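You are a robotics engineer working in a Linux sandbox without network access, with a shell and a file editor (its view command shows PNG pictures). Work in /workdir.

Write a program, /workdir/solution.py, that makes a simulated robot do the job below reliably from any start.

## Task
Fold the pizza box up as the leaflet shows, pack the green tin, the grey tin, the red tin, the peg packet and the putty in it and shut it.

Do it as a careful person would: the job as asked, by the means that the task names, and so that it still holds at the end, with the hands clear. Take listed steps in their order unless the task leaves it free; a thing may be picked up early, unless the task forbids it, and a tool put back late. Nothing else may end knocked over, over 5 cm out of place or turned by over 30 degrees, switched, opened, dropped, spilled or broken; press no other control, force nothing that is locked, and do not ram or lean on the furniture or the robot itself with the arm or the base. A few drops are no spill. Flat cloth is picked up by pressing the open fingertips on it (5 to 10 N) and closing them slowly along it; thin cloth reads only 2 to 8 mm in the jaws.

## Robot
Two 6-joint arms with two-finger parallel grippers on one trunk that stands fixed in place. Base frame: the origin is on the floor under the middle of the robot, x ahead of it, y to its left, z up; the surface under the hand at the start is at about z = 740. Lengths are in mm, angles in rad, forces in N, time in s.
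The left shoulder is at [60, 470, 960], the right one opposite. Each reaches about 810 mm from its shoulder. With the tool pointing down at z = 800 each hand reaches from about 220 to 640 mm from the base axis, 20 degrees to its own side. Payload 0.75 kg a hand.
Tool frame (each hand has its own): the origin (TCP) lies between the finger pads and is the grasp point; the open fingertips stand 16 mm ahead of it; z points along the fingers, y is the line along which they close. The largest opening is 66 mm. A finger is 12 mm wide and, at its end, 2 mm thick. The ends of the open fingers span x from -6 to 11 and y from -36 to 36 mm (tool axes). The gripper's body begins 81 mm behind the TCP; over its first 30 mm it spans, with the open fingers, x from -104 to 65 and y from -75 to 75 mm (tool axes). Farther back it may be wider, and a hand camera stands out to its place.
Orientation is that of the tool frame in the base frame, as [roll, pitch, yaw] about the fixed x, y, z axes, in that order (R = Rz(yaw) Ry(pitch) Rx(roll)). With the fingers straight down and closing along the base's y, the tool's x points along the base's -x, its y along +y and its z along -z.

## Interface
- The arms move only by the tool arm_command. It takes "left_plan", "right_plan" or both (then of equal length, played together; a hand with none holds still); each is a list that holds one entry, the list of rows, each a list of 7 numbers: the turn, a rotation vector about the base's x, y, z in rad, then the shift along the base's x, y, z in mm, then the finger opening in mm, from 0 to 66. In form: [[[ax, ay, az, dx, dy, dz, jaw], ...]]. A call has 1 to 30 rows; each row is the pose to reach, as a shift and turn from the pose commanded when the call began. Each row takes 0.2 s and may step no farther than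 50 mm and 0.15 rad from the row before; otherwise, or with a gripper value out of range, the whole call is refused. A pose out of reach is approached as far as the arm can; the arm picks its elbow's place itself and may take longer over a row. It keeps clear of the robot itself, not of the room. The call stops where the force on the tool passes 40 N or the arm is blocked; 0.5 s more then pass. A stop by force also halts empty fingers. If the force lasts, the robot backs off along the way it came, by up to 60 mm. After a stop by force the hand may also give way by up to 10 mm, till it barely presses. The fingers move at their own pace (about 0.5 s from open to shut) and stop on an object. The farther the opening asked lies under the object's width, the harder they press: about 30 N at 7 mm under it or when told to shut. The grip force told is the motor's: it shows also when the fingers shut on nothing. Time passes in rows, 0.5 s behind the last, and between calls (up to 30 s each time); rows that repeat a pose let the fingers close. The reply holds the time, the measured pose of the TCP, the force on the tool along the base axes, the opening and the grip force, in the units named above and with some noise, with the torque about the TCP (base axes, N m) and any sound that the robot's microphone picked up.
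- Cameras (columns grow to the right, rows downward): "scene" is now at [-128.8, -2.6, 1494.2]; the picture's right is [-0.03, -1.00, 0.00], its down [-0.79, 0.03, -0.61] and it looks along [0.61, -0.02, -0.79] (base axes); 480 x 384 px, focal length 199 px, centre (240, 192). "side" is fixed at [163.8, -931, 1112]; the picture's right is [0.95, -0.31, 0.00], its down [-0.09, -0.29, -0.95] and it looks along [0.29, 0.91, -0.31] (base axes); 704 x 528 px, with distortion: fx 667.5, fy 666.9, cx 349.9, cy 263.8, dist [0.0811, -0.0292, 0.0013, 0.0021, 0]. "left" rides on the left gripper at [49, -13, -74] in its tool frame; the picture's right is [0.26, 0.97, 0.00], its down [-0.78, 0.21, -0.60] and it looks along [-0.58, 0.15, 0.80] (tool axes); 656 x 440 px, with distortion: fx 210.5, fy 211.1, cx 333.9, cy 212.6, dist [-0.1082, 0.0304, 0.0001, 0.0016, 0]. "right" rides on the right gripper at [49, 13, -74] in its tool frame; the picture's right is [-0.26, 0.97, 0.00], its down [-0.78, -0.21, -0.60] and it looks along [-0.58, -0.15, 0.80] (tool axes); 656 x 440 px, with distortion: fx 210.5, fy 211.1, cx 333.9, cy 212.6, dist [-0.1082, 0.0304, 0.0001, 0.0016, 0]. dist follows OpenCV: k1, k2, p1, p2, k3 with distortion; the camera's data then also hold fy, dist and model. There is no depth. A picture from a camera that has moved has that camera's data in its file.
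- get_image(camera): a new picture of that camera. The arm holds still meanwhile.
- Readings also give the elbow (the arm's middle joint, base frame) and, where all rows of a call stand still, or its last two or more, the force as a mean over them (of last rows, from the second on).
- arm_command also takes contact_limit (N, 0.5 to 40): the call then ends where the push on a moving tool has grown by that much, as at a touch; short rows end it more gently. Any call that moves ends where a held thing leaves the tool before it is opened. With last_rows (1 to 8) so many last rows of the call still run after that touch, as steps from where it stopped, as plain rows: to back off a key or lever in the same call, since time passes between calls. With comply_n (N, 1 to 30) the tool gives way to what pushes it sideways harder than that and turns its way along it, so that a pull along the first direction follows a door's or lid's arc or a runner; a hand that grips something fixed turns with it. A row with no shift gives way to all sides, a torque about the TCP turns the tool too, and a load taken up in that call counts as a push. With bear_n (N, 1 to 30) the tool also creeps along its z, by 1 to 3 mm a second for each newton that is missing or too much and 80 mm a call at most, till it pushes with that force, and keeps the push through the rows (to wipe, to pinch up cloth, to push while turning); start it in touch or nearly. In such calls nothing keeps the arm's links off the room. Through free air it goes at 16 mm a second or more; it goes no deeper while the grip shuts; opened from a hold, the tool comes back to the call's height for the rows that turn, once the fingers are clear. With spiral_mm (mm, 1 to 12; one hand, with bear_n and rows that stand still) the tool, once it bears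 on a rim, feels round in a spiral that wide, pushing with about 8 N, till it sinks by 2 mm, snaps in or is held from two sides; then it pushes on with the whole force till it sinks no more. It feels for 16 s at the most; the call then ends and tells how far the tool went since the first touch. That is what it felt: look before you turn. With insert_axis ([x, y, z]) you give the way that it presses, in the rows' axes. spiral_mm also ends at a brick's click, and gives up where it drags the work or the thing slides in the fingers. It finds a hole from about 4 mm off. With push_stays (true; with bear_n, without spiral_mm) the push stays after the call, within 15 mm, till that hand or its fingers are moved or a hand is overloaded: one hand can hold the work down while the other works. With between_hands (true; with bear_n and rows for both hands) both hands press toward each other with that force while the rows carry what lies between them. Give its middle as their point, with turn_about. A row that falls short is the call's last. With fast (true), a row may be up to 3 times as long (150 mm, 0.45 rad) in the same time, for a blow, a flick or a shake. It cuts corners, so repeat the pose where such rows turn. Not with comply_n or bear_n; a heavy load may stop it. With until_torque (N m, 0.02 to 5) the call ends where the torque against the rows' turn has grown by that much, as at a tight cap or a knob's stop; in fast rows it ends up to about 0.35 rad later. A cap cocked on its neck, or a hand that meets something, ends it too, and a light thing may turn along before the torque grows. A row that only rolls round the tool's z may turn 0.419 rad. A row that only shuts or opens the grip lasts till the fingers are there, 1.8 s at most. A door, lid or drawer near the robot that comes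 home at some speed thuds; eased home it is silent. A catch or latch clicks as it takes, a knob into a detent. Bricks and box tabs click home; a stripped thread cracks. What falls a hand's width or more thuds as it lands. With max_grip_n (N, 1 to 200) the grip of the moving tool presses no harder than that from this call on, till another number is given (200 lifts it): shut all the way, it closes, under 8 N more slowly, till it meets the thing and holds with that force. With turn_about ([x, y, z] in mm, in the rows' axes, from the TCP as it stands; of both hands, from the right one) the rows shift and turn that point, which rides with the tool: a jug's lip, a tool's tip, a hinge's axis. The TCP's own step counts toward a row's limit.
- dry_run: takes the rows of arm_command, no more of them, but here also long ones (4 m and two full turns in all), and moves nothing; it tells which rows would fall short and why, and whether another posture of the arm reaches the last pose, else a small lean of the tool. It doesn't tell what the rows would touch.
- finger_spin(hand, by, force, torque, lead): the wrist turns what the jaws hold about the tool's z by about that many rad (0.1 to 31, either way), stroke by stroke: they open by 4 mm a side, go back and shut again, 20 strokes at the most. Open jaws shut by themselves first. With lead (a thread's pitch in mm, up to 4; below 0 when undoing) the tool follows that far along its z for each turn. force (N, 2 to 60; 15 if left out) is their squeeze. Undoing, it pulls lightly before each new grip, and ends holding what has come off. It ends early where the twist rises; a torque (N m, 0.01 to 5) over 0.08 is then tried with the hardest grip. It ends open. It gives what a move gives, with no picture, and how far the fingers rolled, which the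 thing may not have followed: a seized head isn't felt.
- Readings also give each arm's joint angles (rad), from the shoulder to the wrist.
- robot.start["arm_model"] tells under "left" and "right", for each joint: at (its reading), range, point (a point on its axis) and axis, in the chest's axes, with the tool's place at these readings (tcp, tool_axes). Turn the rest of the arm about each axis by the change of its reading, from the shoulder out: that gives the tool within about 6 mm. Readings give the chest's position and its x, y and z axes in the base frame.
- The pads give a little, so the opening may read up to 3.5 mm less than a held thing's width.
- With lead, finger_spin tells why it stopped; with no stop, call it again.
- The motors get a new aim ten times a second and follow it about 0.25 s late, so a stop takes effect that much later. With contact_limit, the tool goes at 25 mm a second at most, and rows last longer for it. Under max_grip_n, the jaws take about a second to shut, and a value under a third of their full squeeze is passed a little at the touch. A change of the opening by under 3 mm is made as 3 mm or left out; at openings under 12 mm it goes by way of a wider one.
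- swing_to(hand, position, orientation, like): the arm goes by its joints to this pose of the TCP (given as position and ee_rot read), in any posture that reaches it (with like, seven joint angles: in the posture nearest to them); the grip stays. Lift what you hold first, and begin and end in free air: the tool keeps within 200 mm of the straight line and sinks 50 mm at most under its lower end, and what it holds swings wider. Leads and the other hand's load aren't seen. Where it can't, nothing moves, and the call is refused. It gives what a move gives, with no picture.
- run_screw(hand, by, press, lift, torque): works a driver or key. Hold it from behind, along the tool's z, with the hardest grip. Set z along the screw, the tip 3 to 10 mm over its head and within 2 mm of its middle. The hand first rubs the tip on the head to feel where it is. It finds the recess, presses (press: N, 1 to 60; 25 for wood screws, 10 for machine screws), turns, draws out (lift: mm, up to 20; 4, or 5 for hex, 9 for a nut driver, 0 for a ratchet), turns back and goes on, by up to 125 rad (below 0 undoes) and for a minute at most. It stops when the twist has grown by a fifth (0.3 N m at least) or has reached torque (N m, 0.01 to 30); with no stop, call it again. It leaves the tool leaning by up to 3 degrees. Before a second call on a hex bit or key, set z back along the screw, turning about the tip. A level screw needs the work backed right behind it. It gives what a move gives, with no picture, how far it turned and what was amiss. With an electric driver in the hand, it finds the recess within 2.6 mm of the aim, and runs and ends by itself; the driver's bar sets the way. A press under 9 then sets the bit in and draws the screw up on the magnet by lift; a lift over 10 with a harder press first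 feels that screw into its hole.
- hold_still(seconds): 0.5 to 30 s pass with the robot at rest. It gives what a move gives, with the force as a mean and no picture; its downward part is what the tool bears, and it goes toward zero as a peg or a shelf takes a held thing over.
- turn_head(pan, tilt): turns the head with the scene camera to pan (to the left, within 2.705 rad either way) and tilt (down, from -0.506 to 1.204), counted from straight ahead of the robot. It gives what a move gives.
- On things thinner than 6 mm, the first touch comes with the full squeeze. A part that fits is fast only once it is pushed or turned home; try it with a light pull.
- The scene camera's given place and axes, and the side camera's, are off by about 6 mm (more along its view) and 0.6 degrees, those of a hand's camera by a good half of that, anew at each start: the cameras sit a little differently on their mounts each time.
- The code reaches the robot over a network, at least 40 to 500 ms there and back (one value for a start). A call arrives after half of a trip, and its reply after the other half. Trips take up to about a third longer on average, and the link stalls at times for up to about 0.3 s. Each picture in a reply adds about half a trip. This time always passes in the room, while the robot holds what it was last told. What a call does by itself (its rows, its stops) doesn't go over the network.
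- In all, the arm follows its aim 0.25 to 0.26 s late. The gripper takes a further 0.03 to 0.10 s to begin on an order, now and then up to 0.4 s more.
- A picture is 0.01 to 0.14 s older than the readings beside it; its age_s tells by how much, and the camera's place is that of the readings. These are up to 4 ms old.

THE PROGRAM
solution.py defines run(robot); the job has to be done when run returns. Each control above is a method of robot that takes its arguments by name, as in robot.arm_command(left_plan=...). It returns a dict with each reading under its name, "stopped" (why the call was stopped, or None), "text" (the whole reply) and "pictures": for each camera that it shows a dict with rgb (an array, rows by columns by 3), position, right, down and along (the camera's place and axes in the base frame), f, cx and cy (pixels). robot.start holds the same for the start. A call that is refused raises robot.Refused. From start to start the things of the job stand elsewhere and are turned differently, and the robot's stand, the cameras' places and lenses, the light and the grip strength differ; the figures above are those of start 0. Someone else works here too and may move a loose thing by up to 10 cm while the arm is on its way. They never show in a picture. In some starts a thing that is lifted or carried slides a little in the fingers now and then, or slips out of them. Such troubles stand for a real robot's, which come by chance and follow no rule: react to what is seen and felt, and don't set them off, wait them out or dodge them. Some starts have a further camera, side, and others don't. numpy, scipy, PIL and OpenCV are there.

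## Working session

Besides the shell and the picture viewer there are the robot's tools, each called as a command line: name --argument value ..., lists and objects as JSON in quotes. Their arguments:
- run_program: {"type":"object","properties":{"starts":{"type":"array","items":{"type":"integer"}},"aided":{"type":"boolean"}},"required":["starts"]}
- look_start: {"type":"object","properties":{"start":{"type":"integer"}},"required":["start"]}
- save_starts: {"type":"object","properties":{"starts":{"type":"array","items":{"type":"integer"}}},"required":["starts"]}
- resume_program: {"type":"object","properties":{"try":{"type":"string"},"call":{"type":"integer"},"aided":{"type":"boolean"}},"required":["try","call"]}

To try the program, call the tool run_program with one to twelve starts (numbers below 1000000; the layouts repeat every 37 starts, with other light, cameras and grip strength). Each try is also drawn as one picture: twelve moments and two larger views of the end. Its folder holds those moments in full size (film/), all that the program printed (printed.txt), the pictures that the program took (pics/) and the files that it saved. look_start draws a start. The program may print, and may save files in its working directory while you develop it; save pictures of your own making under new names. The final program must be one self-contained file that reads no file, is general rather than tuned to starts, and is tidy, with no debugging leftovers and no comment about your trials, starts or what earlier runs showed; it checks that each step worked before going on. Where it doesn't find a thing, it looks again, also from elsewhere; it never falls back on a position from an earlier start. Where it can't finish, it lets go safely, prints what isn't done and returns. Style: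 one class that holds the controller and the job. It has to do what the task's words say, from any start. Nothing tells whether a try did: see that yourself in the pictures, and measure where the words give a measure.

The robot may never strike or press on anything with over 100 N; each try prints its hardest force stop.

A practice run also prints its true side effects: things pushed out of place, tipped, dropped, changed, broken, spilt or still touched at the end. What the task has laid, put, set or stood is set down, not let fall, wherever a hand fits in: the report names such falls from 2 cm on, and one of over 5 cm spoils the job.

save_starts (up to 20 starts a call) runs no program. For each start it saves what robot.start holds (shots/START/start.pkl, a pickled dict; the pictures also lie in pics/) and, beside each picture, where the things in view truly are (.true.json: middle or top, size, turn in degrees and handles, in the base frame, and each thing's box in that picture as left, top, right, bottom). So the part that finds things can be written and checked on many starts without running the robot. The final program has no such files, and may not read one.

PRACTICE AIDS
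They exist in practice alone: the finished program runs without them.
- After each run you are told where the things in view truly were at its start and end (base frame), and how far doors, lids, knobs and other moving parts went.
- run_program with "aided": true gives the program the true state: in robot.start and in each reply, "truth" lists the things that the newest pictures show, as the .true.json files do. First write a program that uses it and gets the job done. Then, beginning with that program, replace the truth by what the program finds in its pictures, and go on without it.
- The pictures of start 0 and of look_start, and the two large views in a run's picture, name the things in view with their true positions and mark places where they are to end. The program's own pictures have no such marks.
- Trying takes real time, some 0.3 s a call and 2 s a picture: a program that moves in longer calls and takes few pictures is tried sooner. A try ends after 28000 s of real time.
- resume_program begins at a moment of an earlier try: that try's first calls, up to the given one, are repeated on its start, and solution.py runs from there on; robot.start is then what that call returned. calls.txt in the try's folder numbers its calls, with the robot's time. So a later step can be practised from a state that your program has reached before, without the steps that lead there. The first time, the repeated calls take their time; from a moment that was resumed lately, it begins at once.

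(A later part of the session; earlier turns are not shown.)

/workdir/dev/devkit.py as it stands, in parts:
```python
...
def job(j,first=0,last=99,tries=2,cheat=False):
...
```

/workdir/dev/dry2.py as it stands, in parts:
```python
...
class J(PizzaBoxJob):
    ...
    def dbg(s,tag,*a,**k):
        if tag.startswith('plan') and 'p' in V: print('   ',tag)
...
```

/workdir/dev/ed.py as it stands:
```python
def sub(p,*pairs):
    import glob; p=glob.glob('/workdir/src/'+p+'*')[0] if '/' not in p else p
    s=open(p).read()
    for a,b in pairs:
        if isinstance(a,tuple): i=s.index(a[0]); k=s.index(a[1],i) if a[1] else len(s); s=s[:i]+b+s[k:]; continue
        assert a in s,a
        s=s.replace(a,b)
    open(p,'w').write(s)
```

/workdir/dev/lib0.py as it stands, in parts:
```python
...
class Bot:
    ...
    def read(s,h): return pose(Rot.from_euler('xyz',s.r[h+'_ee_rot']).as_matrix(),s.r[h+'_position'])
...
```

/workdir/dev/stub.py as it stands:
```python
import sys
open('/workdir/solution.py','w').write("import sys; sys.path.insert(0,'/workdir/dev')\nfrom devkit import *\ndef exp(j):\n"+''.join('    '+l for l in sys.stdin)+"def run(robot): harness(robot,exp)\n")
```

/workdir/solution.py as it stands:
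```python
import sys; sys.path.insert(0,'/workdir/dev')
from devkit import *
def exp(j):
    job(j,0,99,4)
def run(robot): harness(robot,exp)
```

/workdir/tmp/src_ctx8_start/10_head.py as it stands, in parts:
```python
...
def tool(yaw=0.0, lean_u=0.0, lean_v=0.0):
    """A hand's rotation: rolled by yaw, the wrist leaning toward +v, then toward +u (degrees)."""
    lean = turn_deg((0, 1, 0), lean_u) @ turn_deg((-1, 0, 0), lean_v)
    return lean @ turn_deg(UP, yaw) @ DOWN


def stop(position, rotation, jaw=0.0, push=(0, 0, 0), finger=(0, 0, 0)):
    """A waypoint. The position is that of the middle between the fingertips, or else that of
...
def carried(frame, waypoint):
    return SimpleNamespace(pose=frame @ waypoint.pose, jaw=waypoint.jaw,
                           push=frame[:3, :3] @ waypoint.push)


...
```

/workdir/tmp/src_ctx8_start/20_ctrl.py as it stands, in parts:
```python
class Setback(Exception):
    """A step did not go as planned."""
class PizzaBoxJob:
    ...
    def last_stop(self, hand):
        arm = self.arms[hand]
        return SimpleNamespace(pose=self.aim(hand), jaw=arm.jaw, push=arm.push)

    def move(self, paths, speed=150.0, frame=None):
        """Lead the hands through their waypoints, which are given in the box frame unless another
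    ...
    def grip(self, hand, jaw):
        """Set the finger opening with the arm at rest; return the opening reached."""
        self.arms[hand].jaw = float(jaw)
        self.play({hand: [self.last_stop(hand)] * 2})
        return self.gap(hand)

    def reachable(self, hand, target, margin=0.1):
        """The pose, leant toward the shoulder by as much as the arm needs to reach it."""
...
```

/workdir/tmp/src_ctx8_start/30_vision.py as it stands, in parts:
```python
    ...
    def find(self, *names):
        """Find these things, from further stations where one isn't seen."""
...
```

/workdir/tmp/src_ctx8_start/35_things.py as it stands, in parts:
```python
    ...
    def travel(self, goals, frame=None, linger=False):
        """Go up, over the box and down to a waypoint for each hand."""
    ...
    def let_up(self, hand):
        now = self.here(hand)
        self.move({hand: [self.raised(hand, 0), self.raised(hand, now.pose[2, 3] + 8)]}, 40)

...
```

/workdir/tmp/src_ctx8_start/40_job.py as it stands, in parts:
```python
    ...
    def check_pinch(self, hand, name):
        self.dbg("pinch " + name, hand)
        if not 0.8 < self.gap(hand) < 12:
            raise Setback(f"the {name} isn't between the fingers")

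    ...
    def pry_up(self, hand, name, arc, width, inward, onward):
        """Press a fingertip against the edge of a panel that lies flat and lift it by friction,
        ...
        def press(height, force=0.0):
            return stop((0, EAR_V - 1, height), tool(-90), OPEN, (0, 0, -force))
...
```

```bash
cd /workdir; cat > tmp/e.py <<'E'
from ed import sub
sub('10',("PARKING = [(574, y) for y in range(-370, 201, 15)] + [(525, 190), (530, -372)]","PARKING = [(574, y) for y in range(-355, 201, 15)] + [(525, 190)]"))
sub('20',("""        stops = {hand: [self.last_stop(hand)] + [carried(frame, point) for point in path]
                 for hand, path in paths.items()}
""","""        stops = {hand: [self.last_stop(hand)] + [carried(frame, point) for point in path]
                 for hand, path in paths.items()}
        for hand, path in stops.items():
            for point in path[1:]:
                point.pose = self.reachable(hand, point.pose, -0.1)
"""),("for degrees in range(0, 60, 3):","for degrees in range(60):"))
sub('30',(("        self.things[name] = place\n        self.dbg(f\"glance",""),
'''        self.things[name] = place if score >= 0.75 else expected
        self.dbg(f"glance {place} {score:.2f}", thing=name)
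        if score >= 0.75:
            return np.all(np.abs(place - expected) < (8, 8, 0.25))
        if score > 0.15 and np.hypot(*(place - expected)[:2]) < 18:
            return True  # glare blurs its outline, so the earlier sighting stands
        self.find(name)
        return False

'''))
sub('40',(("        for firm in (1, 1.1, 1.25)","    def fold_side"),
'''        self.move({hand: [arc(width + 9, 0, 0, -2), arc(width, 0, 2, -2.5), arc(width, 0, 7, -2.5)]}, 20)
        self.move({hand: [arc(width - 1, angle, inward * a, onward * b) for angle, a, b in (
            (0, 1, -0.1), (10, 1, 0.75), (20, 0.95, 1), (31, 0.9, 1))]}, 45)
        self.dbg("lifted", "right", "left")
        if np.hypot(*self.lag(hand)[:2]) > 9:
            raise Setback(f"the fingertip slid off the {name}")
        self.move({hand: [arc(width - 1, 24, inward / 2, onward / 3), arc(width - 1, 14, 2, -1),
                          arc(width + 7, 14), arc(width + 11, 14), arc(width + 9, 0, sink=-4)]}, 60)

'''),
('''(7 * s, 0), 24)
        self.pry_up("right", name, arc, 53, 19, 9.5)''','''(9 * s, 0), 27)
        if self.angles[name] < 6:
            self.pry_up("right", name, arc, 53, 21, 9.5)'''),
('''        self.grip("left", 0)
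        self.check_pinch("left", "inner wall")''','''        if self.grip("left", 0) < 0.8:  # a fingertip can catch in the gap beside the table
            self.goal = np.maximum(self.goal - (3, 12, 0), WORK_PLACE - (9, 36, 0))
        self.check_pinch("left", "inner wall")'''),
("stop((5, 86, 14), tool(0, 0, -4), 39","stop((5, 86, 16), tool(0, 0, -4), 39"),
(('''        self.grip("left", 0)
        for lean in (-7''','''        self.let_up("right")
        self.angles.update(front=90'''),'''        self.seat_tabs()
'''),
('''    def lock_front(self):
''','''    def seat_tabs(self):
        """Squeeze the double wall and lean the hand, so that one finger draws the tabs down."""
        self.grip("left", 0)
        for lean in (-7, -12, -16):
            self.dbg("squeezed", "left")
            if self.sounds.count("click") < 2:
                self.move({"left": [stop((5, 92, 14), tool(0, 0, lean), 0, (0, 0, -4))]}, 30)
        self.grip("left", 30)
        self.move({"left": [stop((5, EAR_V, w), tool(), jaw) for w, jaw in ((15, 34), (80, OPEN), (110, OPEN))]}, 60)

    def lock_front(self):
'''),
('''        self.travel({"left": press(WALL_H + 10)})''','''        if "click" not in self.sounds:
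            self.travel({"left": stop((5, 90, 18), tool(), 39)})
            self.seat_tabs()
        self.travel({"left": press(WALL_H + 10)})'''),
("tries=4","tries=6"))
E
./py tmp/e.py; python3 - <<'E'
s=open('/workdir/src/30_vision.py').read(); print(s[-900:])
E
for d in 0,0,0 12,0,-4 0,-41,0; do echo "-- $d"; HB=15 python3 dev/dry2.py "[0]" 2 13 $d 2>&1 | cut -c1-170; done
python3 dev/stub.py <<'E'
job(j,7,7,2)
E
echo /workdir/runs/062_start14/ck_6.pkl > dev/resume.txt
```

```text
f"the {name} is nowhere to be seen")
            self.dbg(f"spot {name} {self.things[name]} {scores[name]:.2f}", thing=name)

    def glance(self, hand, name, expected):
        """Look for a thing with the hand above it; tell whether it lies about as expected."""
        place, score = self.spot(name, self.look(hand), expected[:2] - 110, expected[:2] + 110, 0.2)
        place[2] = expected[2] + (not THINGS[name].round) * ((place[2] - expected[2] + np.pi / 2) % np.pi - np.pi / 2)
        self.things[name] = place if score >= 0.75 else expected
        self.dbg(f"glance {place} {score:.2f}", thing=name)
        if score >= 0.75:
            return np.all(np.abs(place - expected) < (8, 8, 0.25))
        if score > 0.15 and np.hypot(*(place - expected)[:2]) < 18:
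            return True  # glare blurs its outline, so the earlier sighting stands
        self.find(name)
        return False


-- 0,0,0
layout 0 calls 187 time 572 pics 52 cpu 4
-- 12,0,-4
layout 0 calls 195 time 589 pics 52 cpu 5
   the far front ear left slack -0.07 [0.8 1.1 0.6 0.  1.4 1.8] [77. 62. 36.]
   the near wing right stand 5.30 rail [-124. -272.   99.]
-- 0,-41,0
layout 0 calls 178 time 547 pics 52 cpu 4
   the far front ear left slack -0.09 [0.8 1.2 0.5 0.  1.4 1.4] [64. 75. 36.]
   the front wall left slack -0.09 [ 1.   1.1  0.5 -0.1  1.6  1. ] [ 5. 58. 57.]
```

resume_program --try "062_start14" --call 220 --aided true

```text
start 14: the program ran to its end; ended at 547 s after 11 calls; force stops 0; side effects: none; picture: runs/063_start14/film.png
truly, at the start (base frame, mm): pizza box middle [378.0, 170.0, 741.0], turned 163.0 degrees; green tin middle [574.0, 114.0, 752.0], turned 24.0 degrees; pizza box inside top [378.0, 169.0, 743.0], turned 163.0 degrees; grey tin middle [693.0, 249.0, 752.0], turned 9.0 degrees; red tin middle [511.0, -119.0, 752.0], turned 59.0 degrees; peg packet middle [537.0, -22.0, 749.0], turned 119.0 degrees; putty middle [579.0, -140.0, 750.0], turned -73.0 degrees; pizza box front wall middle [415.0, 288.0, 741.0], turned to -0.0 degrees (shut 90.0, open 0.0); pizza box right side middle [266.0, 206.0, 741.0], turned to 0.0 degrees (shut 90.0, open 0.0); pizza box left side middle [491.0, 135.0, 741.0], turned to 0.0 degrees (shut 90.0, open 0.0); pizza box wall top middle [424.0, 316.0, 741.0], turned to 0.0 degrees (shut 90.0, open 0.0); pizza box back wall middle [342.0, 53.0, 741.0], turned to -0.0 degrees (shut 90.0, open 0.0); pizza box right front ear middle [302.0, 322.0, 741.0], turned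 to -0.0 degrees (shut 90.0, open 0.0); pizza box left front ear middle [528.0, 252.0, 741.0], turned to -0.0 degrees (shut 90.0, open 0.0); pizza box inner wall middle [433.0, 344.0, 741.0], turned to 0.0 degrees (shut 90.0, open 0.0); pizza box right back ear middle [229.0, 89.0, 741.0], turned to 0.0 degrees (shut 90.0, open 0.0)
truly, at the end (base frame, mm): pizza box middle [403.0, -19.0, 742.0], turned 176.0 degrees; green tin middle [574.0, 114.0, 752.0], turned 24.0 degrees; pizza box inside top [403.0, -21.0, 743.0], turned 176.0 degrees; grey tin middle [693.0, 249.0, 752.0], turned 9.0 degrees; red tin middle [569.0, -239.0, 752.0], turned -130.0 degrees; peg packet middle [528.0, -374.0, 749.0], turned 58.0 degrees; putty middle [579.0, -140.0, 750.0], turned -73.0 degrees; pizza box wall top middle [410.0, 74.0, 795.0], turned to 88.6 degrees (shut 90.0, open 0.0); pizza box inner wall middle [410.0, 70.0, 769.0], turned to 90.6 degrees (shut 90.0, open 0.0); pizza box front wall middle [410.0, 78.0, 768.0], turned to 89.5 degrees (shut 90.0, open 0.0); pizza box right front ear middle [348.0, 79.0, 768.0], turned to 89.6 degrees (shut 90.0, open 0.0); pizza box left front ear middle [472.0, 69.0, 768.0], turned to 89.6 degrees (shut 90.0, open 0.0); pizza box right side middle [311.0, -12.0, 768.0], turned to 89.1 degrees (shut 90.0, open 0.0); pizza box left side middle [494.0, -26.0, 768.0], turned to 89.4 degrees (shut 90.0, open 0.0); pizza box lid middle [384.0, -260.0, 741.0], turned to 0.1 degrees (shut 90.0, open 0.0); pizza box back wall middle [393.0, -142.0, 742.0], turned to -0.1 degrees (shut 90.0, open 0.0)
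truly, parts that move: pizza box front wall turns from 90 (shut) to 0 (open) degrees: -0 at the start, -0 to 90.6 on the way, 89.5 at the end; pizza box right side turns from 90 (shut) to 0 (open) degrees: 0 at the start, 0 to 141.3 on the way, 89.1 at the end; pizza box left side turns from 90 (shut) to 0 (open) degrees: 0 at the start, 0 to 145.7 on the way, 89.4 at the end; pizza box wall top turns from 90 (shut) to 0 (open) degrees: 0 at the start, 0 to 96.8 on the way, 88.6 at the end; pizza box back wall turns from 90 (shut) to 0 (open) degrees: -0 at the start, -0.1 to 0.9 on the way, -0.1 at the end; pizza box right front ear turns from 90 (shut) to 0 (open) degrees: -0 at the start, -15.1 to 149.6 on the way, 89.6 at the end; pizza box left front ear turns from 90 (shut) to 0 (open) degrees: -0 at the start, -26.2 to 149.6 on the way, 89.6 at the end; pizza box inner wall turns from 90 (shut) to 0 (open) degrees: 0 at the start, -0.7 to 109.8 on the way, 90.6 at the end
```

```bash
cd /workdir; ./o 063 | cut -c1-150; python3 dev/stub.py <<'E'
job(j,0,99,6)
E
```

```text
== /workdir/runs/063_start14
== STEP 7 locking the front wall
[222] squeezed L [ 3.8 90.  17.5] e[-1.2 -0.  -0.5] g8 f[ 3 -2  4] | FS=89 back=-0 box=401 -17 742 y-4 t0 front=90 inner=110 top=70
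[223] squeezed L [ 4.7 90.3 16.8] e[-0.3 -1.7  2.8] g9 f[-6  8  9] | NS=89 box=401 -17 741 y-4 t0 inner=103 top=77
  ** call 224 heard click, click
[224] squeezed L [ 7.1 89.4 18.6] e[ 2.1 -2.6  4.6] g11 f[-6  9 10] | back=0.8 box=403 -19 743 y-4 t1 front=91 inner=101 top=80
[229] pressed L [-0.6 90.9 56.5] e[-0.6 -1.3  1.5] g66 f[ 1  0 29] | back=-0 box=403 -19 742 y-4 t0 front=90 inner=91 top=89
CHECKPOINT 7 call 231 t 547.0 real 49
FINISHED
real 49
```

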